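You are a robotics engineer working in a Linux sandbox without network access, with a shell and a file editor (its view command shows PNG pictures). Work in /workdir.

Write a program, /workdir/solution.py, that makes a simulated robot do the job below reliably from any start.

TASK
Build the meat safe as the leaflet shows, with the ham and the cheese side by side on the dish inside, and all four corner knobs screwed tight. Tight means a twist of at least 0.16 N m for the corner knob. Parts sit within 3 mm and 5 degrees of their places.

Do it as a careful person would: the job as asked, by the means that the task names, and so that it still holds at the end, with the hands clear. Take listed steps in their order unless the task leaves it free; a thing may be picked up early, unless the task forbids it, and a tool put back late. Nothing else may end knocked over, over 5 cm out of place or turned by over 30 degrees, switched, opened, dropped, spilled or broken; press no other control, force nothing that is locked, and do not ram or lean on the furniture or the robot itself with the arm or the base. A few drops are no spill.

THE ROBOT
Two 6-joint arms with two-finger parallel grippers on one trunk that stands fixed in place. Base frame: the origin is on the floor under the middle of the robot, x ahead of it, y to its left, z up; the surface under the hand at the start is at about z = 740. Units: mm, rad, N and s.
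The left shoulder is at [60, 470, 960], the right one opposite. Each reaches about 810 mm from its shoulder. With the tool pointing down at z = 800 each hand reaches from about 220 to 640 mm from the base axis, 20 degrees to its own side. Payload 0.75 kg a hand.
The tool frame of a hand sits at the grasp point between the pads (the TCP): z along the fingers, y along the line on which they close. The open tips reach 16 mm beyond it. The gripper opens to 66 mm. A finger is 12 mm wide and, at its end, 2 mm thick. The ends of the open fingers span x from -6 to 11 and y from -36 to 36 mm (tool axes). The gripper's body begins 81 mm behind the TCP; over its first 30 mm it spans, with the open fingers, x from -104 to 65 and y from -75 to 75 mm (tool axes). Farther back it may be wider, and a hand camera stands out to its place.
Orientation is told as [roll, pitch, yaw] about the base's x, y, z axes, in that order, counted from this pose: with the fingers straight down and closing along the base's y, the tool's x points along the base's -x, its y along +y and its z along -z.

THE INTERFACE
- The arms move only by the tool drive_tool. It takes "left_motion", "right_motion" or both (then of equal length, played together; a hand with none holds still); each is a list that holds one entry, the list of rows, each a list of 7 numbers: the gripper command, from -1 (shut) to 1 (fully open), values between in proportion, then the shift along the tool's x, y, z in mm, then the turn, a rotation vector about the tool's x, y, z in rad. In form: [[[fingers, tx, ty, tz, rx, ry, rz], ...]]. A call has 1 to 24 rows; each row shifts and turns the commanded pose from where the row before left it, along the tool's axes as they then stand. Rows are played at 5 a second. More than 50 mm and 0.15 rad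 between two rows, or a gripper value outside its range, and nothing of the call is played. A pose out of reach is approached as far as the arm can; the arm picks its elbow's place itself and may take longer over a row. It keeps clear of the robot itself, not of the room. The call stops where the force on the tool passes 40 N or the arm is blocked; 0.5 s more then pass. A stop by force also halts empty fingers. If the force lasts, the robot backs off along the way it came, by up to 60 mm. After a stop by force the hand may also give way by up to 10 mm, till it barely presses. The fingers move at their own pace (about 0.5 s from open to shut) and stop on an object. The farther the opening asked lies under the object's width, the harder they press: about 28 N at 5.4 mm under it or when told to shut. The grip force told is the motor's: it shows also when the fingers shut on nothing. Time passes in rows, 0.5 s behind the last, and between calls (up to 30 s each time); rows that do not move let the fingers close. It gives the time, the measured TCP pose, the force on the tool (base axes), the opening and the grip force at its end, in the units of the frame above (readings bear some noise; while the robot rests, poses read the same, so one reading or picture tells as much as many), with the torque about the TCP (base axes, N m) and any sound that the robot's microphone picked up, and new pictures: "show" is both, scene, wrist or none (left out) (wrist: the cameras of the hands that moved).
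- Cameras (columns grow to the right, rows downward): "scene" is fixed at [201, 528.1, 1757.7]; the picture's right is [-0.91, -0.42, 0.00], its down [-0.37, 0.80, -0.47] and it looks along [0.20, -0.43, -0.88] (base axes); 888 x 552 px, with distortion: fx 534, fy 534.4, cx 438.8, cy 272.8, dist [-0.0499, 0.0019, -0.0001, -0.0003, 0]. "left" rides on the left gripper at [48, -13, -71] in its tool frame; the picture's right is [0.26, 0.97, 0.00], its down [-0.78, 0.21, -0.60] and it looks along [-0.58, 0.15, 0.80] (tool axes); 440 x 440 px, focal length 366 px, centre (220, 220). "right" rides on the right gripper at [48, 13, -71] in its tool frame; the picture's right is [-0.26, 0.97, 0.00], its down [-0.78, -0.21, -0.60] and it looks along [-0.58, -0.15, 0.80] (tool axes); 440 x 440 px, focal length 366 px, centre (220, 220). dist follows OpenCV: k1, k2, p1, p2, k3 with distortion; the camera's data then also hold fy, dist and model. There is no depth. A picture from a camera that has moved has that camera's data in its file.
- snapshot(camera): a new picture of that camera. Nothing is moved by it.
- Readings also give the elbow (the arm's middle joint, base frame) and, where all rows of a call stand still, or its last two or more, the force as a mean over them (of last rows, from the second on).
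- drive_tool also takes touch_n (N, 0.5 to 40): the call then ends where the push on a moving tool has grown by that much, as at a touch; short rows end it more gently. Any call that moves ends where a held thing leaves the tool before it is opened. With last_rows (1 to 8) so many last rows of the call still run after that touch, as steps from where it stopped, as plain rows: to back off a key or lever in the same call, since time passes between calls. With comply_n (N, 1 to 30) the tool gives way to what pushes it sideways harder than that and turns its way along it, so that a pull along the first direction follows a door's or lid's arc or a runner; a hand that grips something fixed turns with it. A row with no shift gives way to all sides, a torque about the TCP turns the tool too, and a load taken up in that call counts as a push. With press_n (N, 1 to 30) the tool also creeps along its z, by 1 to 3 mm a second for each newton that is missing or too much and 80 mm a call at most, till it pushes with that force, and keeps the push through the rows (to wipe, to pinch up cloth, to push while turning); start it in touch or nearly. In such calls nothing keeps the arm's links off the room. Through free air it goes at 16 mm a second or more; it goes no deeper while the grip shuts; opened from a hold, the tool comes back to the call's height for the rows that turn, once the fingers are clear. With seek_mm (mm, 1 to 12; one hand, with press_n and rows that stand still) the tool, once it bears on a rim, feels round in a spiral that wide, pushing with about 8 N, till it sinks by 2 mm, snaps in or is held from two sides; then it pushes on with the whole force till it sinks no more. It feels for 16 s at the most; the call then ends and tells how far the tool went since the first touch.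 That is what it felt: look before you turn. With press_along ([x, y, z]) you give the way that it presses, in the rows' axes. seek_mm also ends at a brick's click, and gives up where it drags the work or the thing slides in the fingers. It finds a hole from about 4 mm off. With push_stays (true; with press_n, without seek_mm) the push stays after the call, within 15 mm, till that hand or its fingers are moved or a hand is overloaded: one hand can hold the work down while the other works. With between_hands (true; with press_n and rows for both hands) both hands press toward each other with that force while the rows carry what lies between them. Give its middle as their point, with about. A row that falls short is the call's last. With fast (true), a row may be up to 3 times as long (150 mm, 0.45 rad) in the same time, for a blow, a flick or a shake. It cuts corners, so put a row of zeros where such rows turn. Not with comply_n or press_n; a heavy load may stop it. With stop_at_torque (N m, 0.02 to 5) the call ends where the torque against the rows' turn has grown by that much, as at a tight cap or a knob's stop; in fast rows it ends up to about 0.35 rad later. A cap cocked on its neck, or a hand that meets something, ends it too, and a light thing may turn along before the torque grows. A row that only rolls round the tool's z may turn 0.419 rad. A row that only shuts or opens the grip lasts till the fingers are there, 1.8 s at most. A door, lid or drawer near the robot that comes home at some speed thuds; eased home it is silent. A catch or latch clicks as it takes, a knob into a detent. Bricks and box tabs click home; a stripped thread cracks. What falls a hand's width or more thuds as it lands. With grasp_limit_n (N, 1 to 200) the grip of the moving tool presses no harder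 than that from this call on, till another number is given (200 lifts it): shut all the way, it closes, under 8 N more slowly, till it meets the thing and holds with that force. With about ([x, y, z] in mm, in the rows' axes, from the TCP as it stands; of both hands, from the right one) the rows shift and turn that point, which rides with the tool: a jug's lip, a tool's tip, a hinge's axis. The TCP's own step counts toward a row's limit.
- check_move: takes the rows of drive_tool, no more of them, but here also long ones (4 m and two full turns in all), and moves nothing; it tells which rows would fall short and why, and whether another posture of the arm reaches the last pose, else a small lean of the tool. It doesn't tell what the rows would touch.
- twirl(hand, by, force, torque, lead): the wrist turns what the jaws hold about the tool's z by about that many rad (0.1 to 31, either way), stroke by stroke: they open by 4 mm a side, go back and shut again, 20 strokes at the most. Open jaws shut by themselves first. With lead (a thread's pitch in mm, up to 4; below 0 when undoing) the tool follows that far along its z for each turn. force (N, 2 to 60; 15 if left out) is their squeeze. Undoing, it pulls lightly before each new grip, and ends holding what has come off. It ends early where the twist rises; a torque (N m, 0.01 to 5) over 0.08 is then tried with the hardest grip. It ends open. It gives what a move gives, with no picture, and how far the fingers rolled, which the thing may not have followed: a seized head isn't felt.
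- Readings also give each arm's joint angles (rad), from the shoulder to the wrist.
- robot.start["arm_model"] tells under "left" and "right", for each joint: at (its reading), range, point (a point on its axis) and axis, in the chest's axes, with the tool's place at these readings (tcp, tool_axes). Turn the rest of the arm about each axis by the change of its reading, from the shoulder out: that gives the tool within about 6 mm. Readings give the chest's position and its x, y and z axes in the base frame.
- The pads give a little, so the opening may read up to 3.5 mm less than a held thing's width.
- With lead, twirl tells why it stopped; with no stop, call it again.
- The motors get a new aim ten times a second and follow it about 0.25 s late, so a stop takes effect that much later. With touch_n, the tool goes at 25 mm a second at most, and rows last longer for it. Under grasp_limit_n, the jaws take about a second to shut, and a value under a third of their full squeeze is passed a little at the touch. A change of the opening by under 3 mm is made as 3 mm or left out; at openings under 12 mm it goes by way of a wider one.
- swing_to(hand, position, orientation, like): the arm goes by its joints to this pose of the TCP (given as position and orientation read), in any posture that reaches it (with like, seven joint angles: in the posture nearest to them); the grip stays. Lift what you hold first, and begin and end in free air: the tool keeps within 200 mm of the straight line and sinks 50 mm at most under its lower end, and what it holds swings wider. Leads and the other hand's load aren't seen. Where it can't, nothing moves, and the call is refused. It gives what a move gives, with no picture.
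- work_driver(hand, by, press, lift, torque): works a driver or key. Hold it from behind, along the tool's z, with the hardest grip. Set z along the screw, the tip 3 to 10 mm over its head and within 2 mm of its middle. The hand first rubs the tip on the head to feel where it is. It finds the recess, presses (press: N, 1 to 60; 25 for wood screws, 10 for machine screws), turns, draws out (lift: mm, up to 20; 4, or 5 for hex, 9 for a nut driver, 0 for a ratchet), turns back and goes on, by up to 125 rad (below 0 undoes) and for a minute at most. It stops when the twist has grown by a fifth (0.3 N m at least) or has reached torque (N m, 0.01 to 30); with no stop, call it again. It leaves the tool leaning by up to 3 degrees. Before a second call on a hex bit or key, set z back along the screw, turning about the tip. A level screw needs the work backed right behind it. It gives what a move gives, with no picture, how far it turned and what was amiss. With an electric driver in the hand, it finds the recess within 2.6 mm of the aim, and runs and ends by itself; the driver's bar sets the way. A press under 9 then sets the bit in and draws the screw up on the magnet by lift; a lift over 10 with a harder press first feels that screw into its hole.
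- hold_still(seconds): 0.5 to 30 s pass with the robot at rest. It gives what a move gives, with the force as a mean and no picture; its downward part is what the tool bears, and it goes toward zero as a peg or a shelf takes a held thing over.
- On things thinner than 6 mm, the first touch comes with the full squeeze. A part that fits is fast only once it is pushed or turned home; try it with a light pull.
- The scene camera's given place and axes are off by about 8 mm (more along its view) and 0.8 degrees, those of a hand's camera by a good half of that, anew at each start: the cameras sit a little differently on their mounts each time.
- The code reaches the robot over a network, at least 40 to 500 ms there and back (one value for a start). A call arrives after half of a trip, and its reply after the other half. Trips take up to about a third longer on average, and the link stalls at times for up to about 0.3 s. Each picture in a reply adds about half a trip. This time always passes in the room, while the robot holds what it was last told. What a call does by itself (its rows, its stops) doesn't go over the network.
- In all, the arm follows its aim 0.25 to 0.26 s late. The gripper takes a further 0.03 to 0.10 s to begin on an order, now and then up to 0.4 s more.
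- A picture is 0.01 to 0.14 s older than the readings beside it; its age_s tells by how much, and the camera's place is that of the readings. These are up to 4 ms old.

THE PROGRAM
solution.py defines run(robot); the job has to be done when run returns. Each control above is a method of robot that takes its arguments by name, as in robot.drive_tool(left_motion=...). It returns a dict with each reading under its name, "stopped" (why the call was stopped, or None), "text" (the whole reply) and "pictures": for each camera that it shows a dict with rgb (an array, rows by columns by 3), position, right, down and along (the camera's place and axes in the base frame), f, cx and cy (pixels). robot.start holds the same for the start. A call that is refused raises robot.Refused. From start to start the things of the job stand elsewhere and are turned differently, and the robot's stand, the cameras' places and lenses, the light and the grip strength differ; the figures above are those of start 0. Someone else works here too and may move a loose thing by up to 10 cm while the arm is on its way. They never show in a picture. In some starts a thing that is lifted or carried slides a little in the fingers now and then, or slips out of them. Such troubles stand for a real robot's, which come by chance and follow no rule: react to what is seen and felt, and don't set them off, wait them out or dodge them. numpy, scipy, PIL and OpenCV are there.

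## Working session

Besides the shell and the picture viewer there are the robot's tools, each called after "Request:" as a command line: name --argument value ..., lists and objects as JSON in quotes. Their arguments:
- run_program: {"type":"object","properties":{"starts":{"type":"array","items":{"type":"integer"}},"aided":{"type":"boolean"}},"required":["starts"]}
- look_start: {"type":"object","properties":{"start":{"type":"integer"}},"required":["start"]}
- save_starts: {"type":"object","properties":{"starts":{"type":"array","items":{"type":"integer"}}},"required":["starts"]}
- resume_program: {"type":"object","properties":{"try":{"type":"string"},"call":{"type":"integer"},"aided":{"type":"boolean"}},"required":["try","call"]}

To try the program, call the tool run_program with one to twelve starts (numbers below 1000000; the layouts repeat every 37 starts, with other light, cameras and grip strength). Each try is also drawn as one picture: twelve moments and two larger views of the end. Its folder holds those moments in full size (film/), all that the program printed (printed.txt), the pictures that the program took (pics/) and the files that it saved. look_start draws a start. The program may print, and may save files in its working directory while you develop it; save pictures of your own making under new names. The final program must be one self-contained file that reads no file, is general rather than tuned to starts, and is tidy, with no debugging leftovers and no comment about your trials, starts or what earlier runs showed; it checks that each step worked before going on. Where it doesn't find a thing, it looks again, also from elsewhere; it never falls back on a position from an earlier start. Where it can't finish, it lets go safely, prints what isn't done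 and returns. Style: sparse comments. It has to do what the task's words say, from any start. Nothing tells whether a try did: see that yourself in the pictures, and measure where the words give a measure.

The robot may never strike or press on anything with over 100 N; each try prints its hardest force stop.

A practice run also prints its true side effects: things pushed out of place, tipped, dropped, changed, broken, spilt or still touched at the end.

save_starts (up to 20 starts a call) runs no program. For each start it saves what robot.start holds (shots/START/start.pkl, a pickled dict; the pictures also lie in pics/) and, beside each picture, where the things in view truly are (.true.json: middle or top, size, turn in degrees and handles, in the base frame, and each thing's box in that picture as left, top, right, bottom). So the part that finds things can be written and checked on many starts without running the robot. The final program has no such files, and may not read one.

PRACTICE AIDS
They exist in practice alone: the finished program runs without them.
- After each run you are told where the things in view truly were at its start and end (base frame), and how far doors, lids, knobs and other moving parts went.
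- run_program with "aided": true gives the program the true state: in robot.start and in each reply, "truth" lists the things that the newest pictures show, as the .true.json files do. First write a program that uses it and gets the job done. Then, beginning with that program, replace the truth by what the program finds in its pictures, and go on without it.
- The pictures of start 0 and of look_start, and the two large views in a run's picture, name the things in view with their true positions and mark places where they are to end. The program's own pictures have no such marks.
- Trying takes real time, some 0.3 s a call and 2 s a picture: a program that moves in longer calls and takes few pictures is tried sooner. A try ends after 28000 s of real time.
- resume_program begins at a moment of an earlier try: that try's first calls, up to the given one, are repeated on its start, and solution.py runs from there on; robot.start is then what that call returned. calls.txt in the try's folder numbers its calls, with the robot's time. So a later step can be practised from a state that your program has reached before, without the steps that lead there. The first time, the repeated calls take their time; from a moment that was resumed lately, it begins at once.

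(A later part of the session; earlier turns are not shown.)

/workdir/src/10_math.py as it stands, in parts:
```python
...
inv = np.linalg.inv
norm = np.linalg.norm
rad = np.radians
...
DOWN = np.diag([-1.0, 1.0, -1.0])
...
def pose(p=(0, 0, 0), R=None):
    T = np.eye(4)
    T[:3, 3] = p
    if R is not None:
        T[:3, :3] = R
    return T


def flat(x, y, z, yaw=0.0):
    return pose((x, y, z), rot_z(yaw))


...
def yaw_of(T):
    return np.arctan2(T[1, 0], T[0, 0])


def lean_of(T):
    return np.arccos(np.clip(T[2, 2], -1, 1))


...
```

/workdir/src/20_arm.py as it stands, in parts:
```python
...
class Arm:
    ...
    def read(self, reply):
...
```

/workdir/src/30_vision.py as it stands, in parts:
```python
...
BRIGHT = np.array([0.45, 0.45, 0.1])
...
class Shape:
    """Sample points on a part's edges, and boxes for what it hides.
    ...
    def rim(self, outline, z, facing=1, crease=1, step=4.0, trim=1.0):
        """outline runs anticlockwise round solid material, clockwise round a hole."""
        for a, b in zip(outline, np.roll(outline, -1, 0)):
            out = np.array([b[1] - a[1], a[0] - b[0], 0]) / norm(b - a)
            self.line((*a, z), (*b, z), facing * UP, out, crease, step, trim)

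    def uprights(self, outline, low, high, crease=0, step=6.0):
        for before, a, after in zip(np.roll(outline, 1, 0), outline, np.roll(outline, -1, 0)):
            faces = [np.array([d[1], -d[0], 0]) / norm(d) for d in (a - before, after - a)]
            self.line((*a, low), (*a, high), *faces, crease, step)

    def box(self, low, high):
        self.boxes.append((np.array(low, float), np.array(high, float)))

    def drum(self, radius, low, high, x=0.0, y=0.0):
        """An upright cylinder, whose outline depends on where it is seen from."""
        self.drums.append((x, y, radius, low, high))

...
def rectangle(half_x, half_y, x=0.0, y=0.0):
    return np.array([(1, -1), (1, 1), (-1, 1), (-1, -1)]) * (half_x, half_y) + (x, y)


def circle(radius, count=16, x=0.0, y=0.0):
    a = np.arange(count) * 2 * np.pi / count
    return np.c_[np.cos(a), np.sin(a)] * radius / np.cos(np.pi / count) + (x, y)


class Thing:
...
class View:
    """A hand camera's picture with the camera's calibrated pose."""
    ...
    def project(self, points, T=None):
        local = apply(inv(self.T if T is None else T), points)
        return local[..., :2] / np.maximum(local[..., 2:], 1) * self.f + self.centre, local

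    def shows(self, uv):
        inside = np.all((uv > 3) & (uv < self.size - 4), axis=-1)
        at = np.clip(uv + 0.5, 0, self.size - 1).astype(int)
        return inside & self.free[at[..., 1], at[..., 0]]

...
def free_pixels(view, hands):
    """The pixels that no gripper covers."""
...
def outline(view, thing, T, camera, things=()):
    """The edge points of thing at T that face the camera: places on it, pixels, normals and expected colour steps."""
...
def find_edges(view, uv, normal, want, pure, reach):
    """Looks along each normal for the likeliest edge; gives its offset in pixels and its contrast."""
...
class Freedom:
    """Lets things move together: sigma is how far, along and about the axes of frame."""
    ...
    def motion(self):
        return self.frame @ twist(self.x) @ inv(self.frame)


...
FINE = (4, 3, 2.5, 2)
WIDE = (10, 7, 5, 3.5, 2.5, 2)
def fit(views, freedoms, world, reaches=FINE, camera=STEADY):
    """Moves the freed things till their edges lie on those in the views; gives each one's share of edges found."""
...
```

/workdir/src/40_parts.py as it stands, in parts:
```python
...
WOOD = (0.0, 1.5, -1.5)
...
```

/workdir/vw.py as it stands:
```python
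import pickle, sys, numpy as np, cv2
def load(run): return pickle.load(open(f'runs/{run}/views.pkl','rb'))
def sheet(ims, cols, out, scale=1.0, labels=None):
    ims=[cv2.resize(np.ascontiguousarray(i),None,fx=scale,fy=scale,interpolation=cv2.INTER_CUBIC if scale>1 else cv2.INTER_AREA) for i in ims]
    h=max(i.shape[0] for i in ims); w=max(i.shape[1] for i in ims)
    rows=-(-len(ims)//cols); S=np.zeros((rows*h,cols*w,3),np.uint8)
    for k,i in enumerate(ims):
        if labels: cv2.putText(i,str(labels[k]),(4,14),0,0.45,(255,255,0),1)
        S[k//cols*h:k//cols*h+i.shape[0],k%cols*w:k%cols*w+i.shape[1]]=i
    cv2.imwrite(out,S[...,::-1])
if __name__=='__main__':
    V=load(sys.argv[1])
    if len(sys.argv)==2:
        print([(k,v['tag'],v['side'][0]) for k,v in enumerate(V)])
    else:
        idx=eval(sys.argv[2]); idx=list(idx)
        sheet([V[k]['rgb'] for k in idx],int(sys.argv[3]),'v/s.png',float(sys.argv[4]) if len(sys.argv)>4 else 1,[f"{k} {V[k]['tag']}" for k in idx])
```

View /workdir/v/s.png

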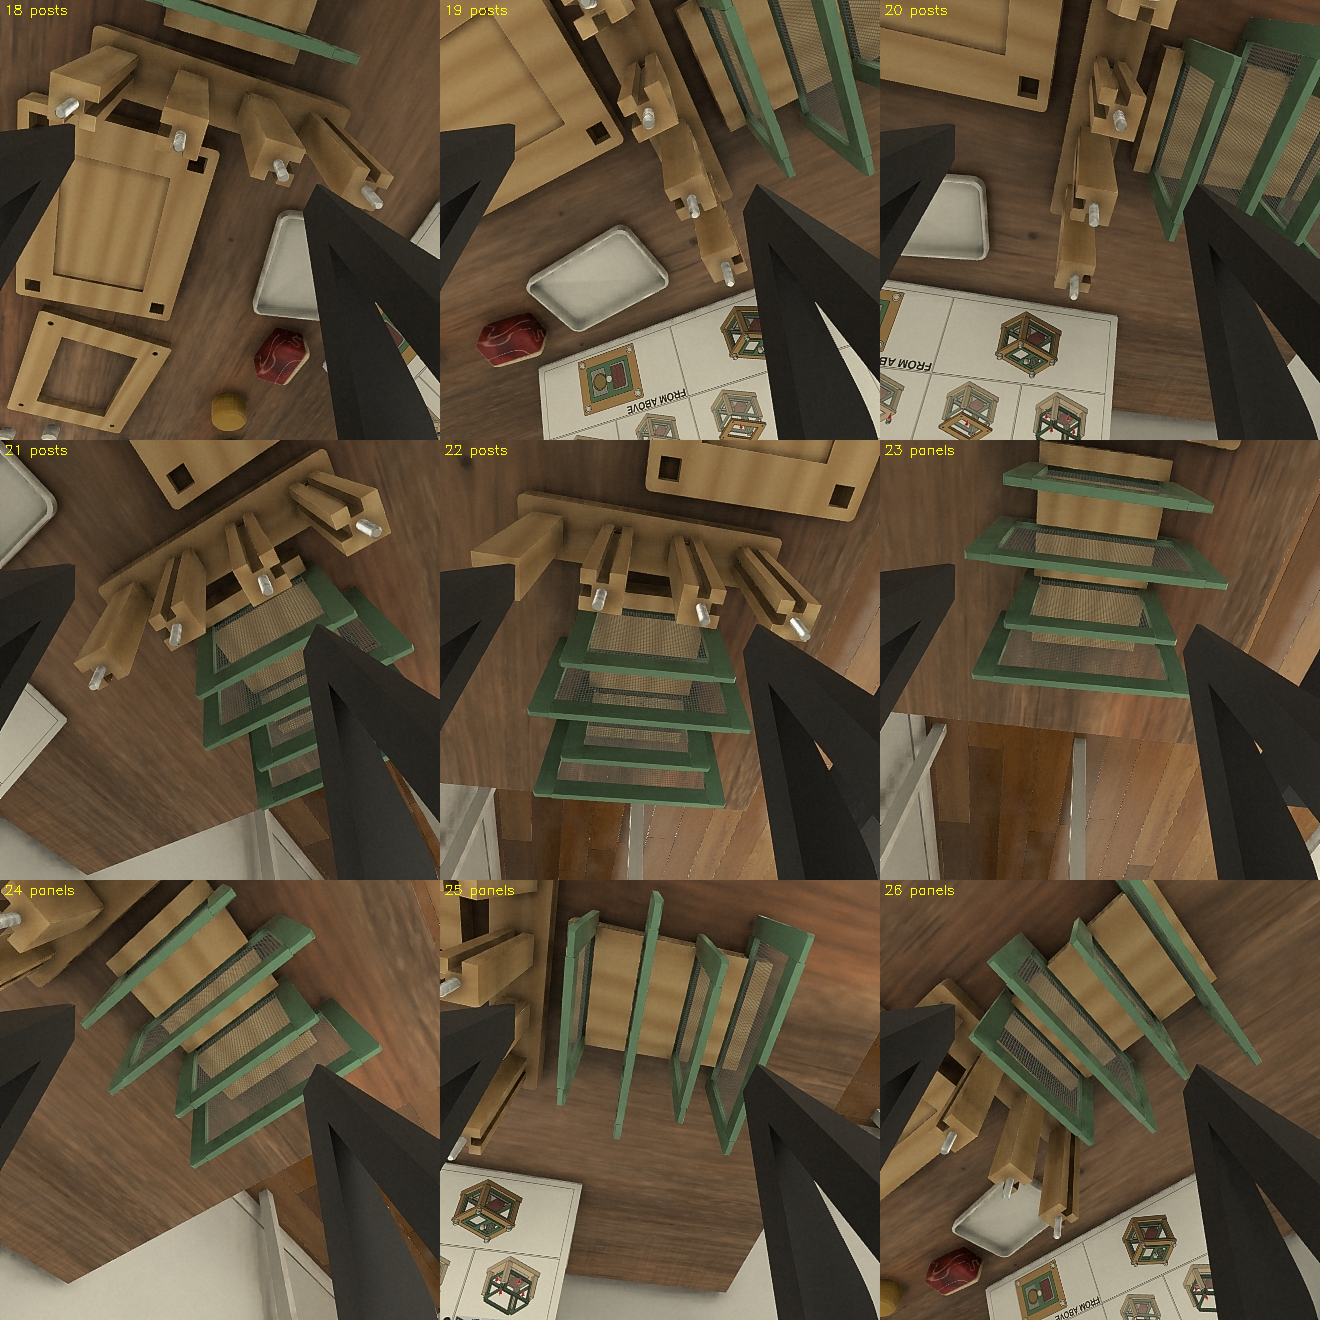

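```bash
cd /workdir && python3 vw.py 006_start0 "range(27,40)" 4 0.8; cp v/s.png v/s1.png; python3 vw.py 006_start0 "range(40,52)" 4 0.9
```

```text
(no output)
```

View /workdir/v/s1.png

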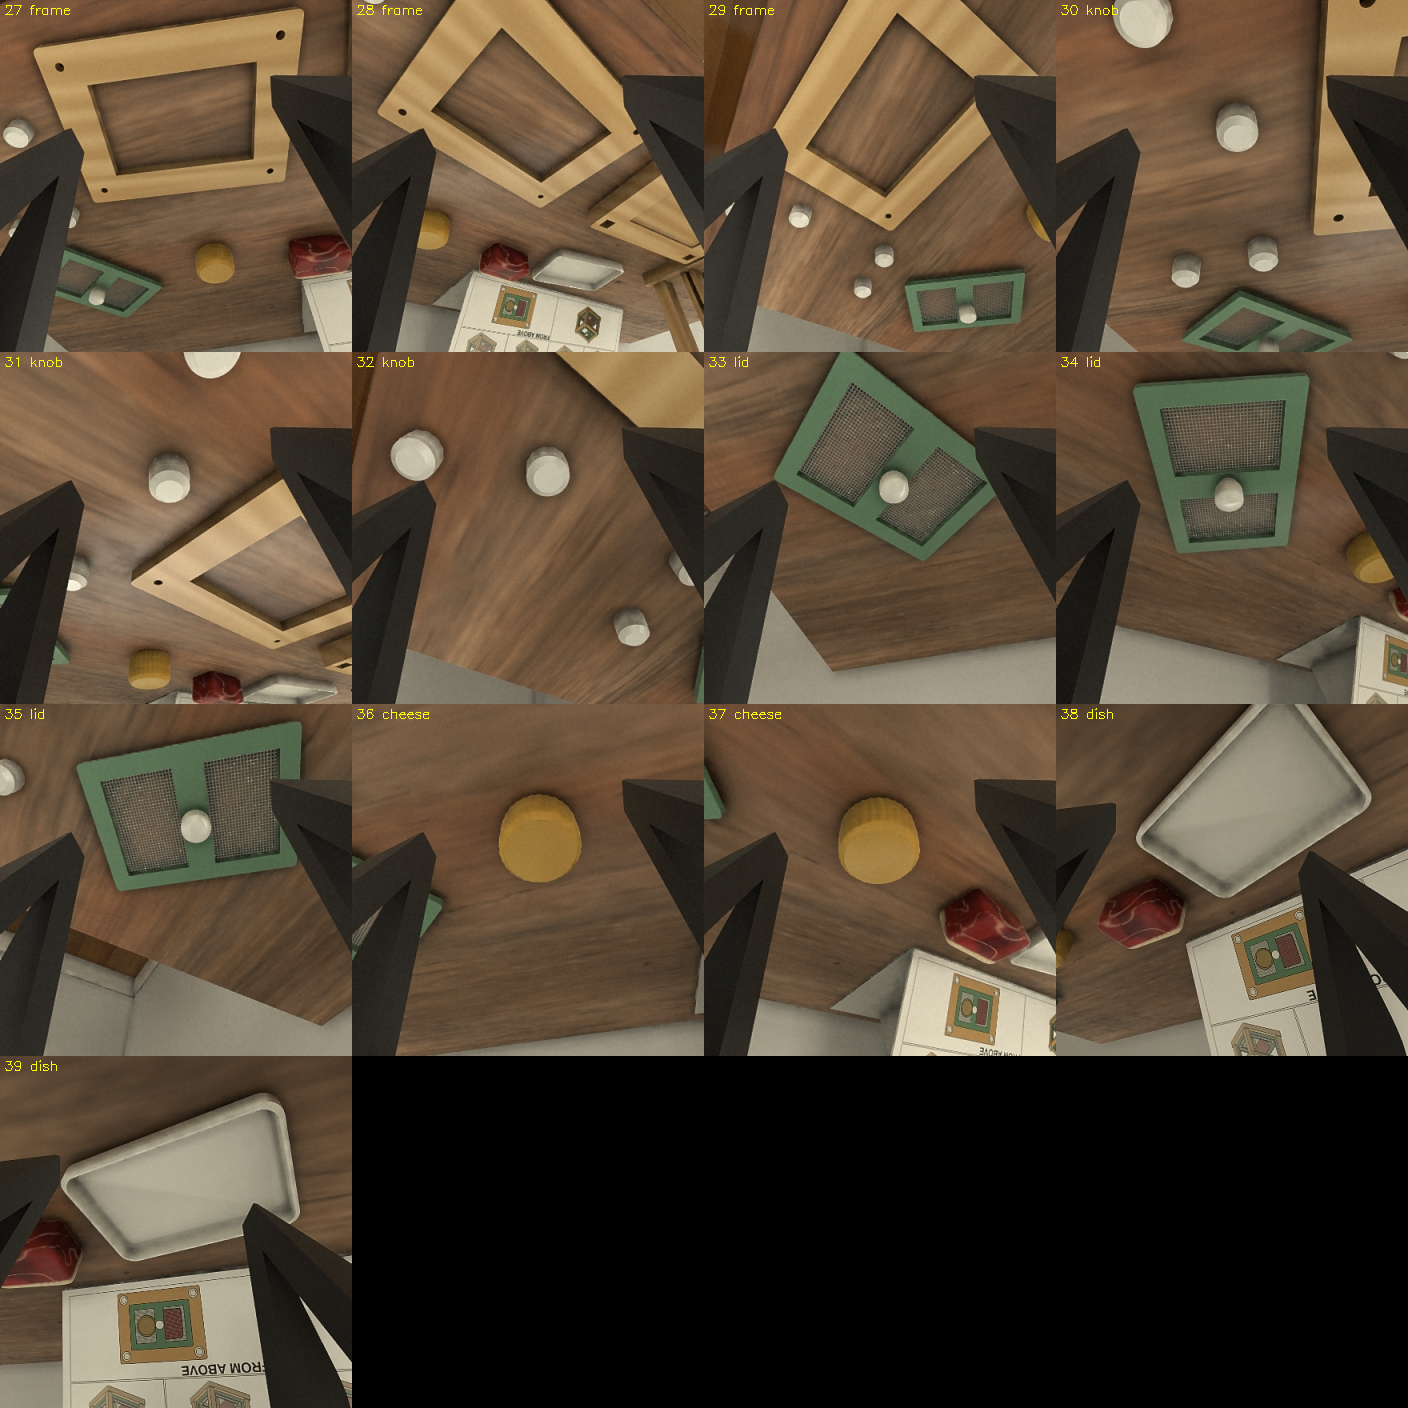

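View /workdir/v/s.png

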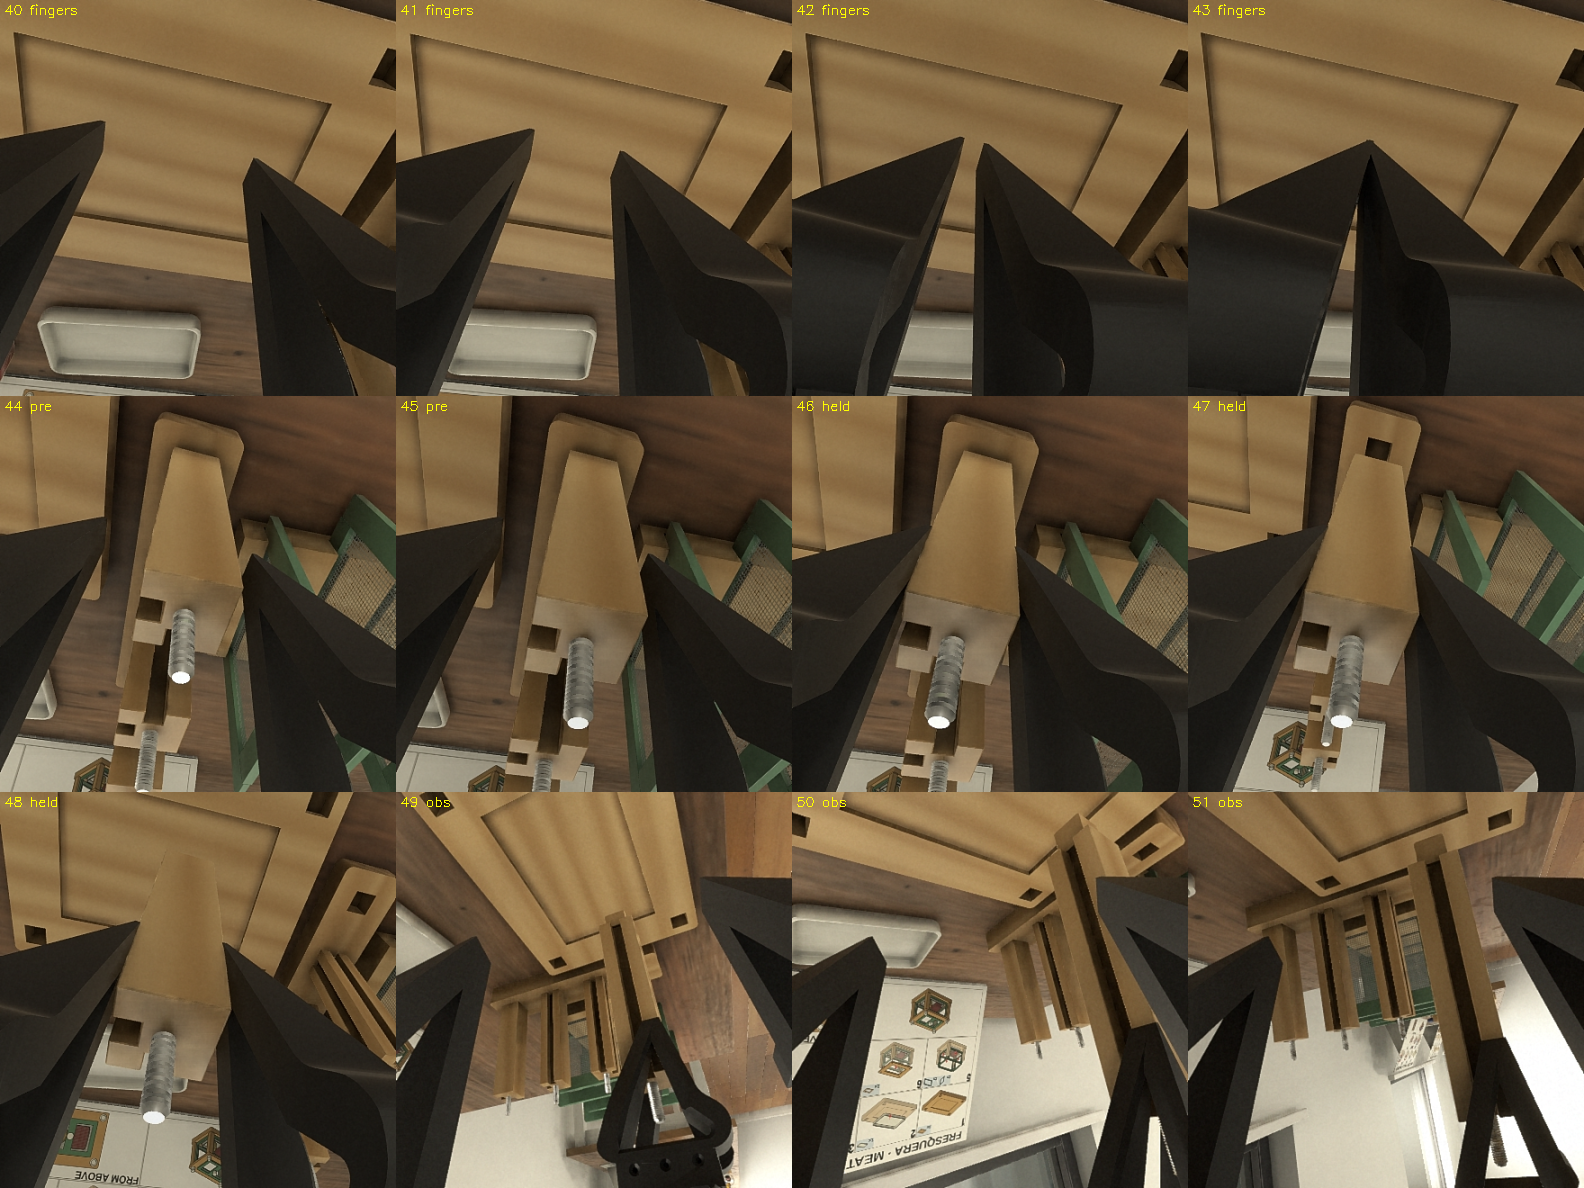

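```bash
cd /workdir && cat > off.py <<'EOF'
# offline helpers: loads src and wraps saved views
import glob, pickle, sys, numpy as np, cv2
from vw import sheet, load
for f in sorted(glob.glob('src/[1-8]*.py')): exec(compile(open(f).read(), f, 'exec'))
np.set_printoptions(suppress=True, precision=2, linewidth=170)
def view(d):
    v = View.__new__(View)
    v.rgb, v.q, v.T, v.d = d['rgb'], d['q'], d['T'].copy(), d
    v.f, v.centre, v.size = 365.5, np.array([219.5, 219.5]), np.array([440, 440])
    v.image = cv2.GaussianBlur(v.rgb.astype(np.float32), (0, 0), 0.7)
    v.free = free_pixels(v, d['hands'])
    return v
def views(run): return [view(d) for d in load(run)]
def draw(v, things, world=None, scale=2, crop=None, mask=False, T=None):
    im = cv2.resize(v.rgb, None, fx=scale, fy=scale, interpolation=cv2.INTER_CUBIC)
    if mask:
        for c in cv2.findContours(cv2.resize((~v.free).astype(np.uint8), None, fx=scale, fy=scale), cv2.RETR_LIST, cv2.CHAIN_APPROX_SIMPLE)[0]: cv2.polylines(im, [c], True, (255, 0, 255), 1)
    for t in things:
        if t.T is None: continue
        p, uv, n, w = outline(v, t, t.T, v.T if T is None else T, things if world is None else world)
        for u, ok in zip(uv, v.shows(uv)):
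            if ok: cv2.circle(im, tuple(np.round(((u + 0.5) * scale - 0.5) * 16).astype(int)), 14, (0, 255, 255), -1, cv2.LINE_AA, 4)
    if crop is not None:
        x, y, w, h = crop; im = im[int(y * scale):int((y + h) * scale), int(x * scale):int((x + w) * scale)]
    return np.ascontiguousarray(im)
def around(v, p, half):
    u = v.project(np.array(p, float))[0]
    x, y = np.clip(u - half, 0, 440 - 2 * half).astype(int)
    return (x, y, 2 * half, 2 * half)
def show(T): return f"{T[:3,3].round(1)} yaw {np.degrees(yaw_of(T)):.1f} lean {np.degrees(lean_of(T)):.1f}"
def tri(obs):
    A = np.zeros((3, 3)); b = np.zeros(3)
    for v, uv in obs:
        d = v.T[:3, :3] @ np.r_[(np.array(uv) - v.centre) / v.f, 1]; d /= norm(d)
        P = np.eye(3) - np.outer(d, d); A += P; b += P @ v.T[:3, 3]
    return np.linalg.solve(A, b)
def tr(v, name): return [t for t in v.d['truth'] if name in t['name']]
EOF
python3 - <<'EOF'
from off import *
V=views('006_start0')
for t in V[0].d['truth']: print(t)
ims=[draw(V[46],[],scale=3,crop=(80,0,240,400)),draw(V[51],[],scale=6,crop=(210,20,120,130)),draw(V[50],[],scale=6,crop=(270,0,120,130))]
cv2.imwrite('v/a.png',ims[0][...,::-1]); sheet(ims[1:],2,'v/b.png')
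sheet([draw(V[k],[],scale=1,mask=True) for k in (36,40,41,43,49,51)],3,'v/c.png')
EOF
```

```text
{'name': 'safe base', 'centre': [375.0, 69.0, 754.0], 'size': [230.0, 180.0, 29.0], 'yaw': -88.0, 'tilt': 0, 'foot_top_z': [740.0, 769.0]}
{'name': 'larder dish', 'centre': [608.0, 68.0, 749.0], 'size': [150.0, 100.0, 18.0], 'yaw': -82.0, 'tilt': 0, 'foot_top_z': [740.0, 758.0]}
{'name': 'piece of ham', 'centre': [635.0, -78.0, 759.0], 'size': [50.0, 74.0, 38.0], 'yaw': -5.0, 'tilt': 0, 'foot_top_z': [740.0, 778.0]}
{'name': 'small cheese', 'centre': [608.0, -222.0, 758.0], 'size': [55.0, 55.0, 36.0], 'yaw': -171.0, 'tilt': 0, 'foot_top_z': [740.0, 776.0]}
{'name': 'corner post', 'centre': [359.0, 231.0, 829.0], 'size': [26.0, 26.0, 162.0], 'yaw': -90.0, 'tilt': 0, 'foot_top_z': [748.0, 910.0]}
{'name': 'corner post', 'centre': [419.0, 231.0, 829.0], 'size': [26.0, 26.0, 162.0], 'yaw': -180.0, 'tilt': 0, 'foot_top_z': [748.0, 910.0]}
{'name': 'corner post', 'centre': [479.0, 231.0, 829.0], 'size': [26.0, 26.0, 162.0], 'yaw': -90.0, 'tilt': 0, 'foot_top_z': [748.0, 910.0]}
{'name': 'corner post', 'centre': [539.0, 231.0, 829.0], 'size': [26.0, 26.0, 162.0], 'yaw': 0.0, 'tilt': 0, 'foot_top_z': [748.0, 910.0]}
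{'name': 'long mesh panel', 'centre': [435.0, 438.0, 810.0], 'size': [180.0, 6.0, 124.0], 'yaw': 2.0, 'tilt': 0, 'foot_top_z': [748.0, 872.0]}
{'name': 'short mesh panel', 'centre': [437.0, 390.0, 810.0], 'size': [130.0, 6.0, 124.0], 'yaw': 2.0, 'tilt': 0, 'foot_top_z': [748.0, 872.0]}
{'name': 'long mesh panel', 'centre': [439.0, 342.0, 810.0], 'size': [180.0, 6.0, 124.0], 'yaw': 2.0, 'tilt': 0, 'foot_top_z': [748.0, 872.0]}
{'name': 'short mesh panel', 'centre': [441.0, 294.0, 810.0], 'size': [130.0, 6.0, 124.0], 'yaw': 2.0, 'tilt': 0, 'foot_top_z': [748.0, 872.0]}
{'name': 'top frame', 'centre': [383.0, -214.0, 746.0], 'size': [230.0, 180.0, 12.0], 'yaw': -98.0, 'tilt': 0, 'foot_top_z': [740.0, 752.0]}
{'name': 'mesh lid', 'centre': [621.0, -412.0, 759.0], 'size': [166.0, 116.0, 38.0], 'yaw': 39.0, 'tilt': 0, 'foot_top_z': [740.0, 778.0]}
{'name': 'corner knob', 'centre': [346.0, -374.0, 750.0], 'size': [25.0, 25.0, 21.0], 'yaw': 147.0, 'tilt': 0, 'foot_top_z': [740.0, 761.0]}
{'name': 'corner knob', 'centre': [277.0, -401.0, 750.0], 'size': [25.0, 25.0, 21.0], 'yaw': -40.0, 'tilt': 0, 'foot_top_z': [740.0, 761.0]}
```

View /workdir/v/b.png

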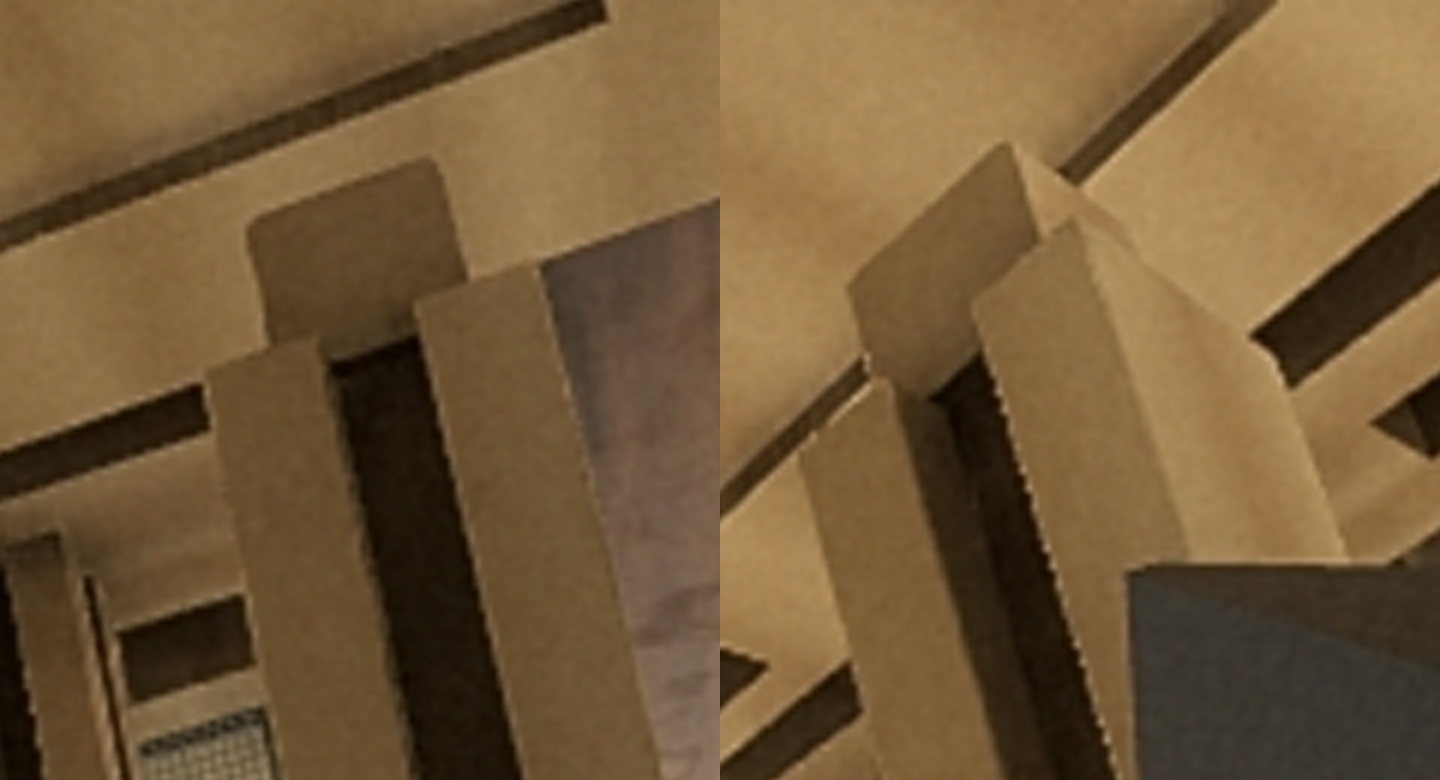

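View /workdir/v/c.png

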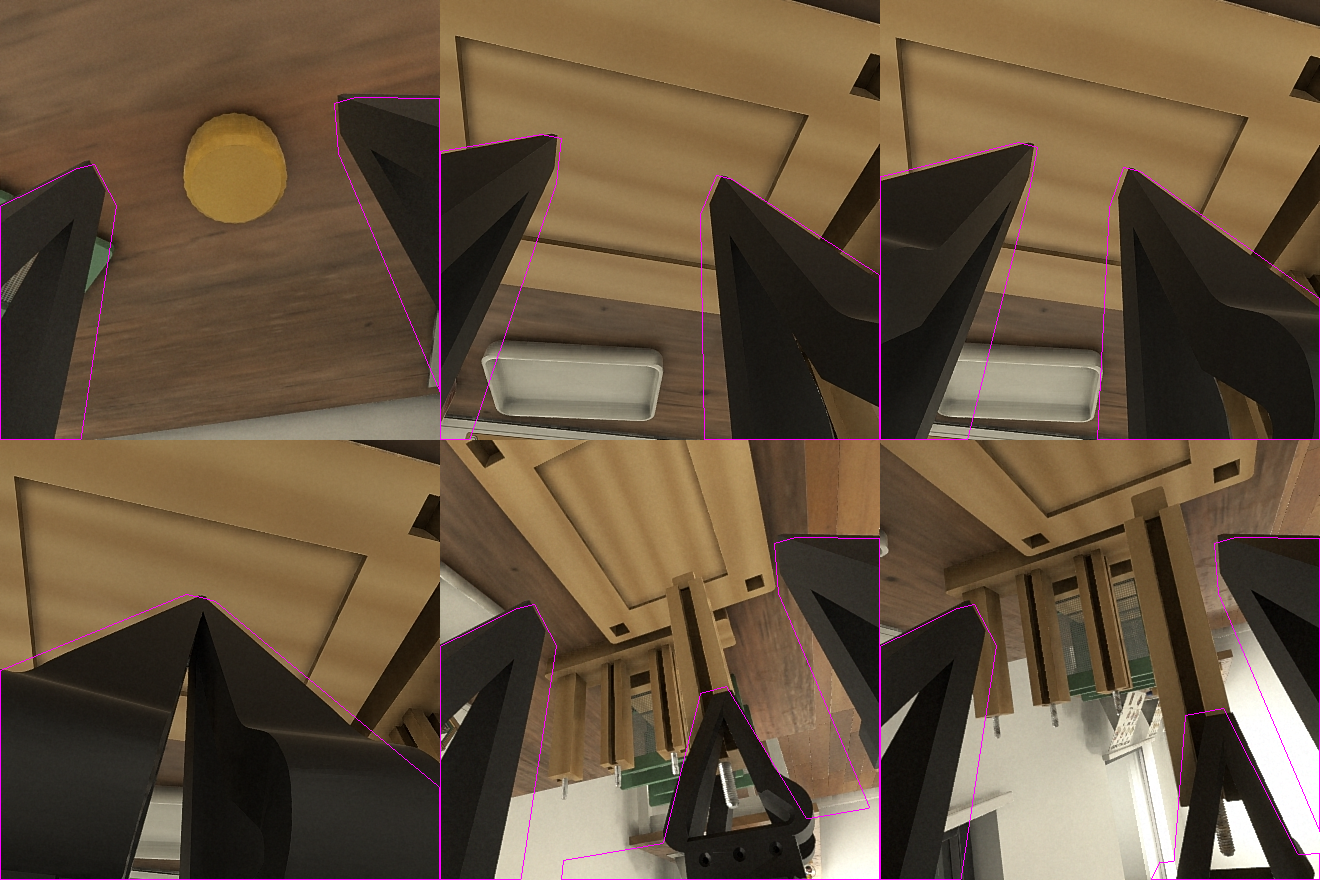

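```bash
cd /workdir && cat > m1.py <<'EOF'
from off import *
def post_shape(H=124, g=4.0, d=8.0, ten=7.6, tl=14, stud=24, half=13):
    s = Shape(WOOD, top=BRIGHT)
    h = half
    o = np.array([(h,-h),(h,-g),(h-d,-g),(h-d,g),(h,g),(h,h),(g,h),(g,h-d),(-g,h-d),(-g,h),(-h,h),(-h,-h)],float)
    s.rim(o, H, crease=0, step=2.5)
    s.uprights(o[[0,1,2,3,4,5,6,7,8,9,10,11]], 1, H-1)
    s.rim(o, 0, facing=-1, crease=0, step=2.5)
    s.rim(rectangle(ten,ten), -tl, facing=-1, crease=0, step=2.5, trim=2)
    s.uprights(rectangle(ten,ten), -tl+2, 0, step=2.5)
    s.drum(3, H+2, H+stud-2)
    s.box((-h,-h,0),(h-d,h-d,H)); s.box((-h,-h,0),(h,-g,H)); s.box((-h,-h,0),(-g,h,H)); s.box((g,g,0),(h,h,H))
    s.box((-ten,-ten,-tl),(ten,ten,0))
    return s
if __name__=='__main__':
    V=views('006_start0')
    Tl=V[48].d['hands'][0][0]
    print(show(Tl))
    p=Thing('p',post_shape(),flat(Tl[0,3],Tl[1,3],Tl[2,3]-110,rad(-90)))
    vs=[V[k] for k in (48,49,50,51)]
    f=Freedom([p],(5,5,5,.05,.05,.05))
    print(fit(vs,[f],[p],(12,10,7,5,4,3,2.5,2),camera=(1,1,1,.003,.003,.003)),show(p.T))
    sheet([draw(v,[p],scale=2) for v in vs],2,'v/a.png')
EOF
python3 m1.py
```

```text
[351.7  84.1 948. ] yaw -180.0 lean 179.5
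[np.float64(0.4878048780487805)] [354.1  89.  833.4] yaw -93.8 lean 1.2
```

View /workdir/v/a.png

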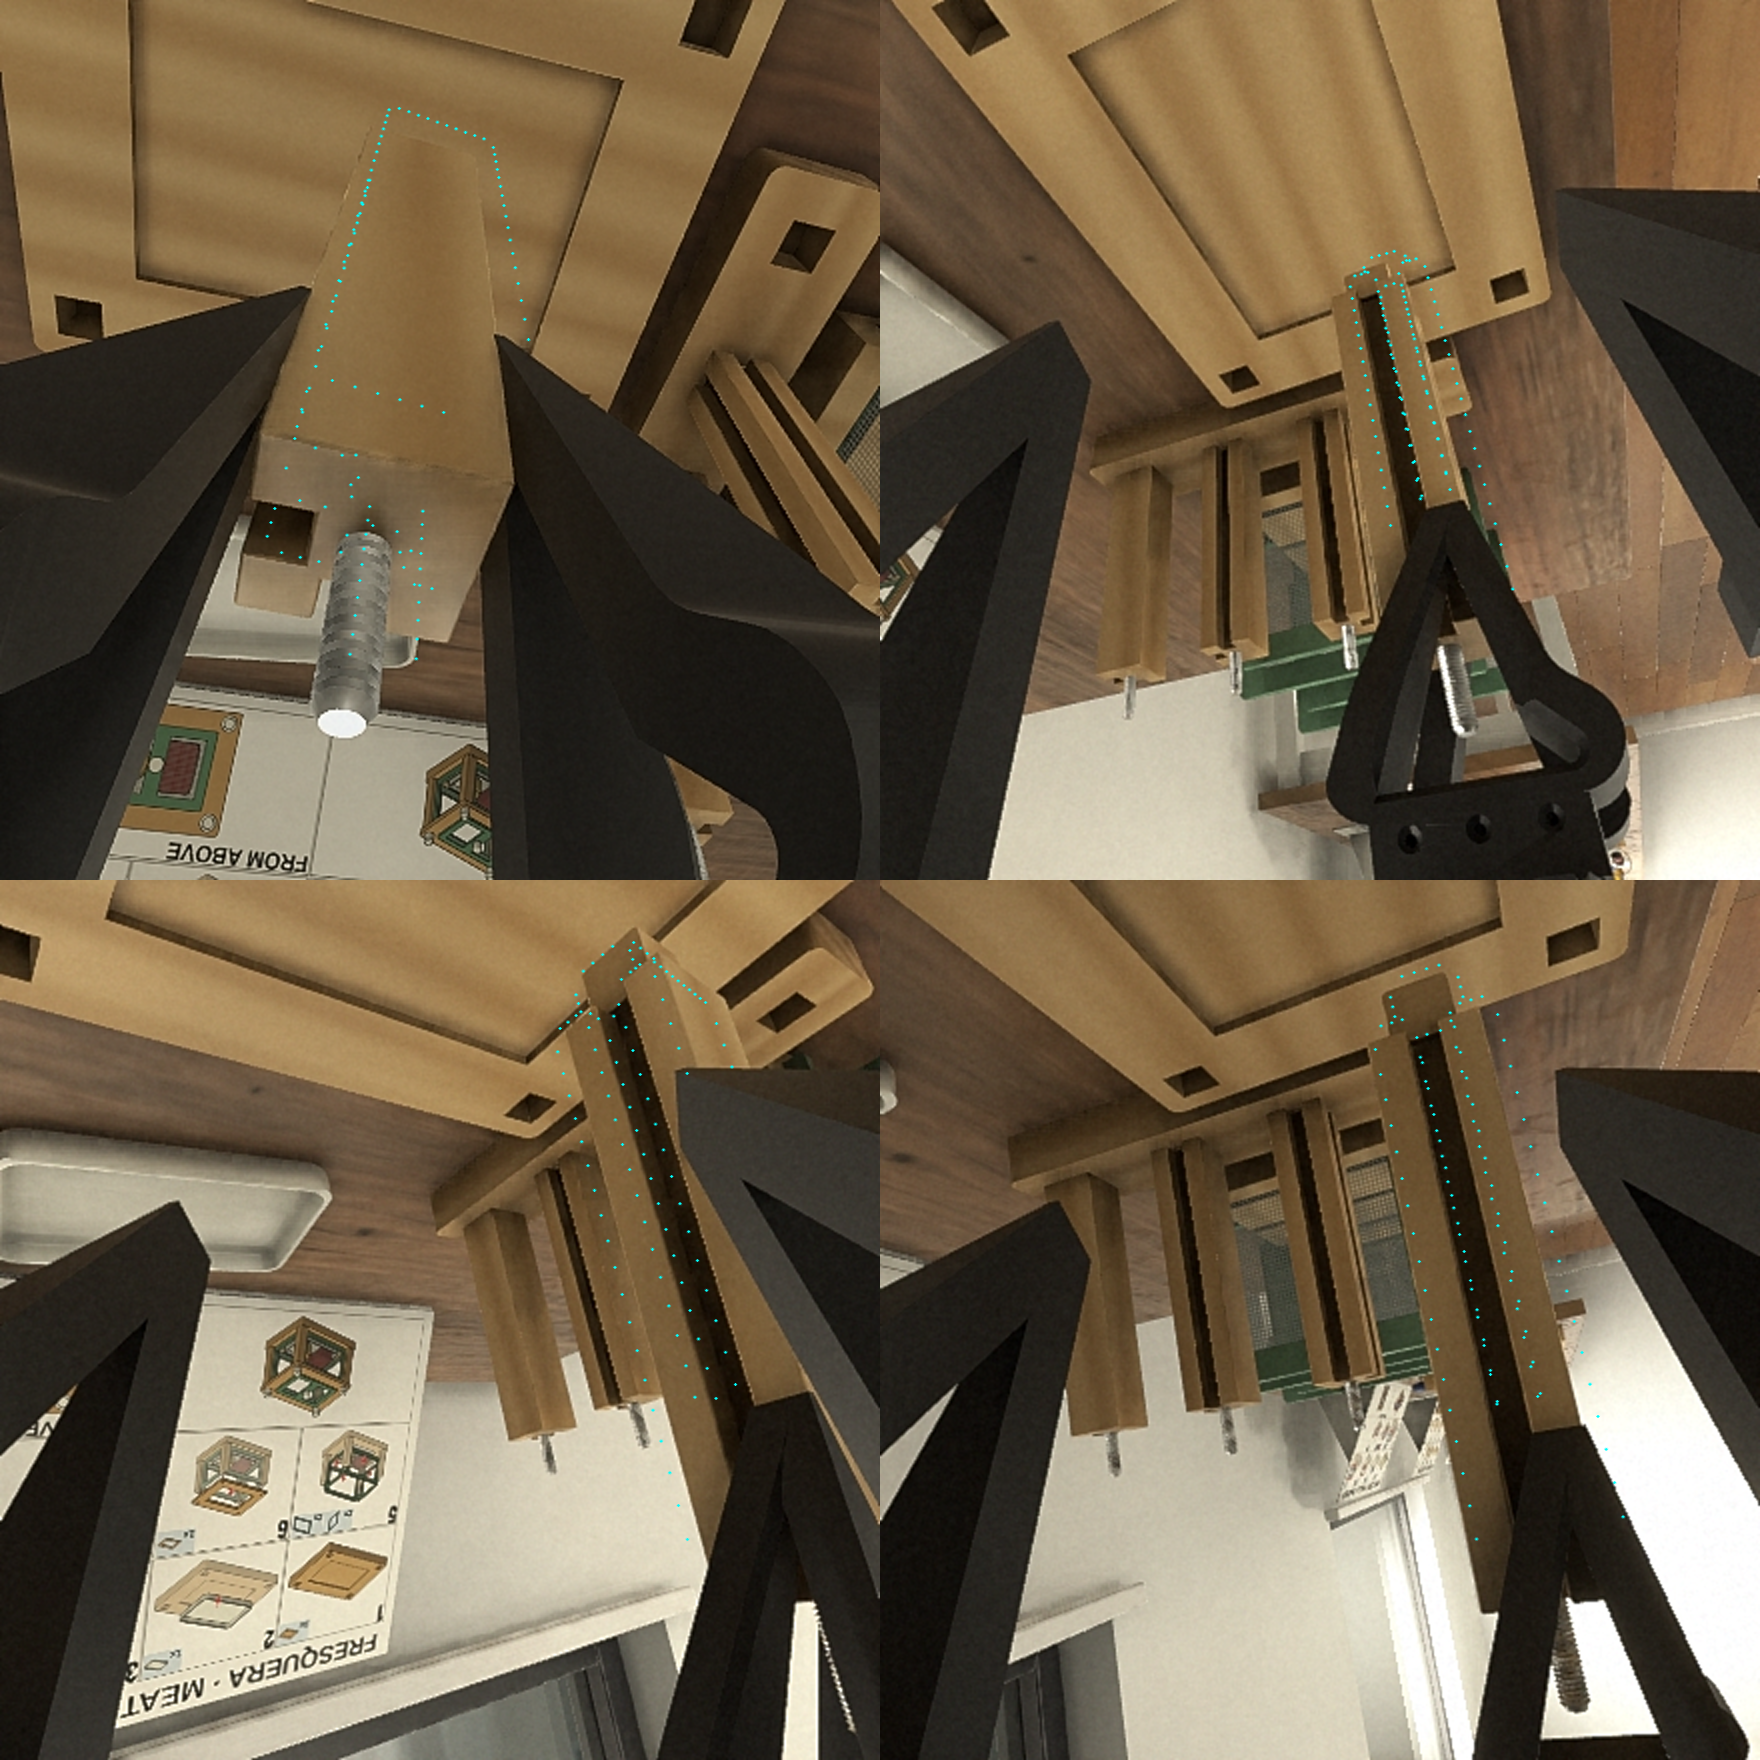

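```bash
cd /workdir && cat > m2.py <<'EOF'
from m1 import *
import time
def dims(vs, make, params, T, sig, camera=(1,1,1,.003,.003,.003), rounds=2, others=(), world=()):
    """coordinate search on the dimensions: cost = robust mean edge distance"""
    def cost(pr):
        p=Thing('p',make(**pr),T.copy())
        f=Freedom([p],sig)
        fit(vs,[f],[p]+list(world),(3,2.5,2),camera=(0,)*6)
        c=0;n=0
        for v in vs:
            pts,uv,nm,w=outline(v,p,p.T,v.T,[p]+list(world))
            ok=v.shows(uv)
            if not ok.any(): continue
            o,ct=find_edges(v,uv[ok],nm[ok],w[ok],p.shape.pure,2.5)
            c+=np.where(ct>0.035,np.minimum(o**2,2),2).sum(); n+=ok.sum()
        return c/n,p.T
    for r in range(rounds):
        for k,(val,st) in list(params.items()):
            cs=[]
            for d in (-2,-1,0,1,2):
                pr={a:b[0] for a,b in params.items()}; pr[k]=val+d*st
                cs.append(cost(pr))
            j=int(np.argmin([c[0] for c in cs])); params[k]=(val+(j-2)*st,st*0.5); T=cs[j][1]
            print(k,round(params[k][0],2),np.round([c[0] for c in cs],3))
    return {a:b[0] for a,b in params.items()},T
if __name__=='__main__':
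  for run,idx in (('006_start0',(48,49,50,51)),('006_start6',(47,48,49,50))):
    V=views(run); vs=[V[k] for k in idx]
    Tl=vs[0].d['hands'][0][0]
    best=None
    for dx in (-8,-4,0,4,8):
      for dz in (-116,-112,-108):
        p=Thing('p',post_shape(),Tl@pose(R=DOWN)@flat(dx,0,dz,rad(-90)))
        f=Freedom([p],(5,5,5,.05,.05,.05))
        s=fit(vs,[f],[p],WIDE,camera=(1,1,1,.003,.003,.003))[0]
        if best is None or s>best[0]: best=(s,p)
    print(best[0],show(best[1].T),show(inv(Tl@pose(R=DOWN))@best[1].T))
    p=best[1]
    # per view corrections so that dimensions are not biased by calibration
    for v in vs:
        q=Thing('p',p.shape,p.T.copy()); f=Freedom([q],(1.5,1.5,1.5,.004,.004,.004)); print(fit([v],[f],[q],FINE,camera=(0,)*6),f.x)
        v.T=inv(f.motion())@v.T
    pr,T=dims(vs,post_shape,dict(H=(124,1),g=(4,.25),d=(8,.5),ten=(7.6,.3),tl=(14,1),half=(13,.15)),p.T,(1,1,1,.003,.003,.003))
    p=Thing('p',post_shape(**pr),T)
    sheet([draw(vs[0],[p],scale=2,crop=(90,40,220,350)),draw(vs[3],[p],scale=2,crop=(190,20,220,420)),draw(vs[3],[p],scale=6,crop=around(vs[3],p.T[:3,3],50))],3,f'v/a{run[-1]}.png')
EOF
python3 m2.py
```

```text
0.5037593984962406 [358.3  87.1 837.1] yaw -92.2 lean 0.8 [   7.5    2.6 -110.8] yaw -92.3 lean 0.7
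[np.float64(0.23863636363636365)] [-0.08 -0.05  0.8  -0.   -0.    0.  ]
[np.float64(0.78125)] [-2.13  2.86  0.6   0.01 -0.   -0.  ]
[np.float64(0.32075471698113206)] [ 1.5  -0.88 -0.33 -0.    0.   -0.  ]
[np.float64(0.5092592592592593)] [-2.68 -1.76 -2.24 -0.   -0.    0.  ]
H 124 [1.23 1.19 1.17 1.19 1.22]
g 4.25 [1.19 1.24 1.17 1.16 1.25]
d 7.5 [1.17 1.15 1.16 1.2  1.2 ]
ten 7.9 [1.18 1.17 1.15 1.14 1.15]
tl 14 [1.2  1.17 1.14 1.16 1.21]
half 13.0 [1.17 1.14 1.13 1.14 1.2 ]
H 123.5 [1.15 1.13 1.14 1.17 1.18]
g 4.12 [1.17 1.13 1.13 1.16 1.2 ]
d 7.5 [1.15 1.14 1.13 1.13 1.13]
ten 7.9 [1.16 1.14 1.13 1.14 1.14]
tl 14.0 [1.18 1.16 1.13 1.14 1.15]
half 12.93 [1.13 1.13 1.13 1.15 1.15]
0.6147540983606558 [337.8 107.8 835.9] yaw -92.0 lean 0.5 [   0.7    1.6 -114.3] yaw -92.0 lean 0.4
[np.float64(0.2647058823529412)] [ 0.7  -0.55  0.82 -0.   -0.   -0.  ]
[np.float64(0.6036036036036037)] [-0.71  3.26  1.18  0.01 -0.   -0.  ]
[np.float64(0.234375)] [ 0.04 -0.25 -0.37  0.   -0.   -0.  ]
[np.float64(0.9213483146067416)] [ 0.02  0.41 -1.14 -0.    0.   -0.  ]
H 124 [1.14 1.12 1.09 1.11 1.1 ]
g 4.25 [1.22 1.19 1.14 1.08 1.17]
d 9.0 [1.11 1.1  1.08 1.09 1.06]
ten 7.6 [1.11 1.08 1.07 1.09 1.12]
tl 14 [1.09 1.08 1.07 1.12 1.11]
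half 12.85 [1.06 1.03 1.07 1.14 1.16]
H 125.0 [1.07 1.05 1.04 1.06 1.04]
g 4.25 [1.09 1.08 1.05 1.06 1.09]
d 9.25 [1.06 1.07 1.05 1.03 1.04]
ten 7.3 [1.03 1.03 1.03 1.03 1.04]
tl 14.0 [1.04 1.04 1.02 1.04 1.07]
half 12.85 [1.05 1.04 1.02 1.06 1.08]
```

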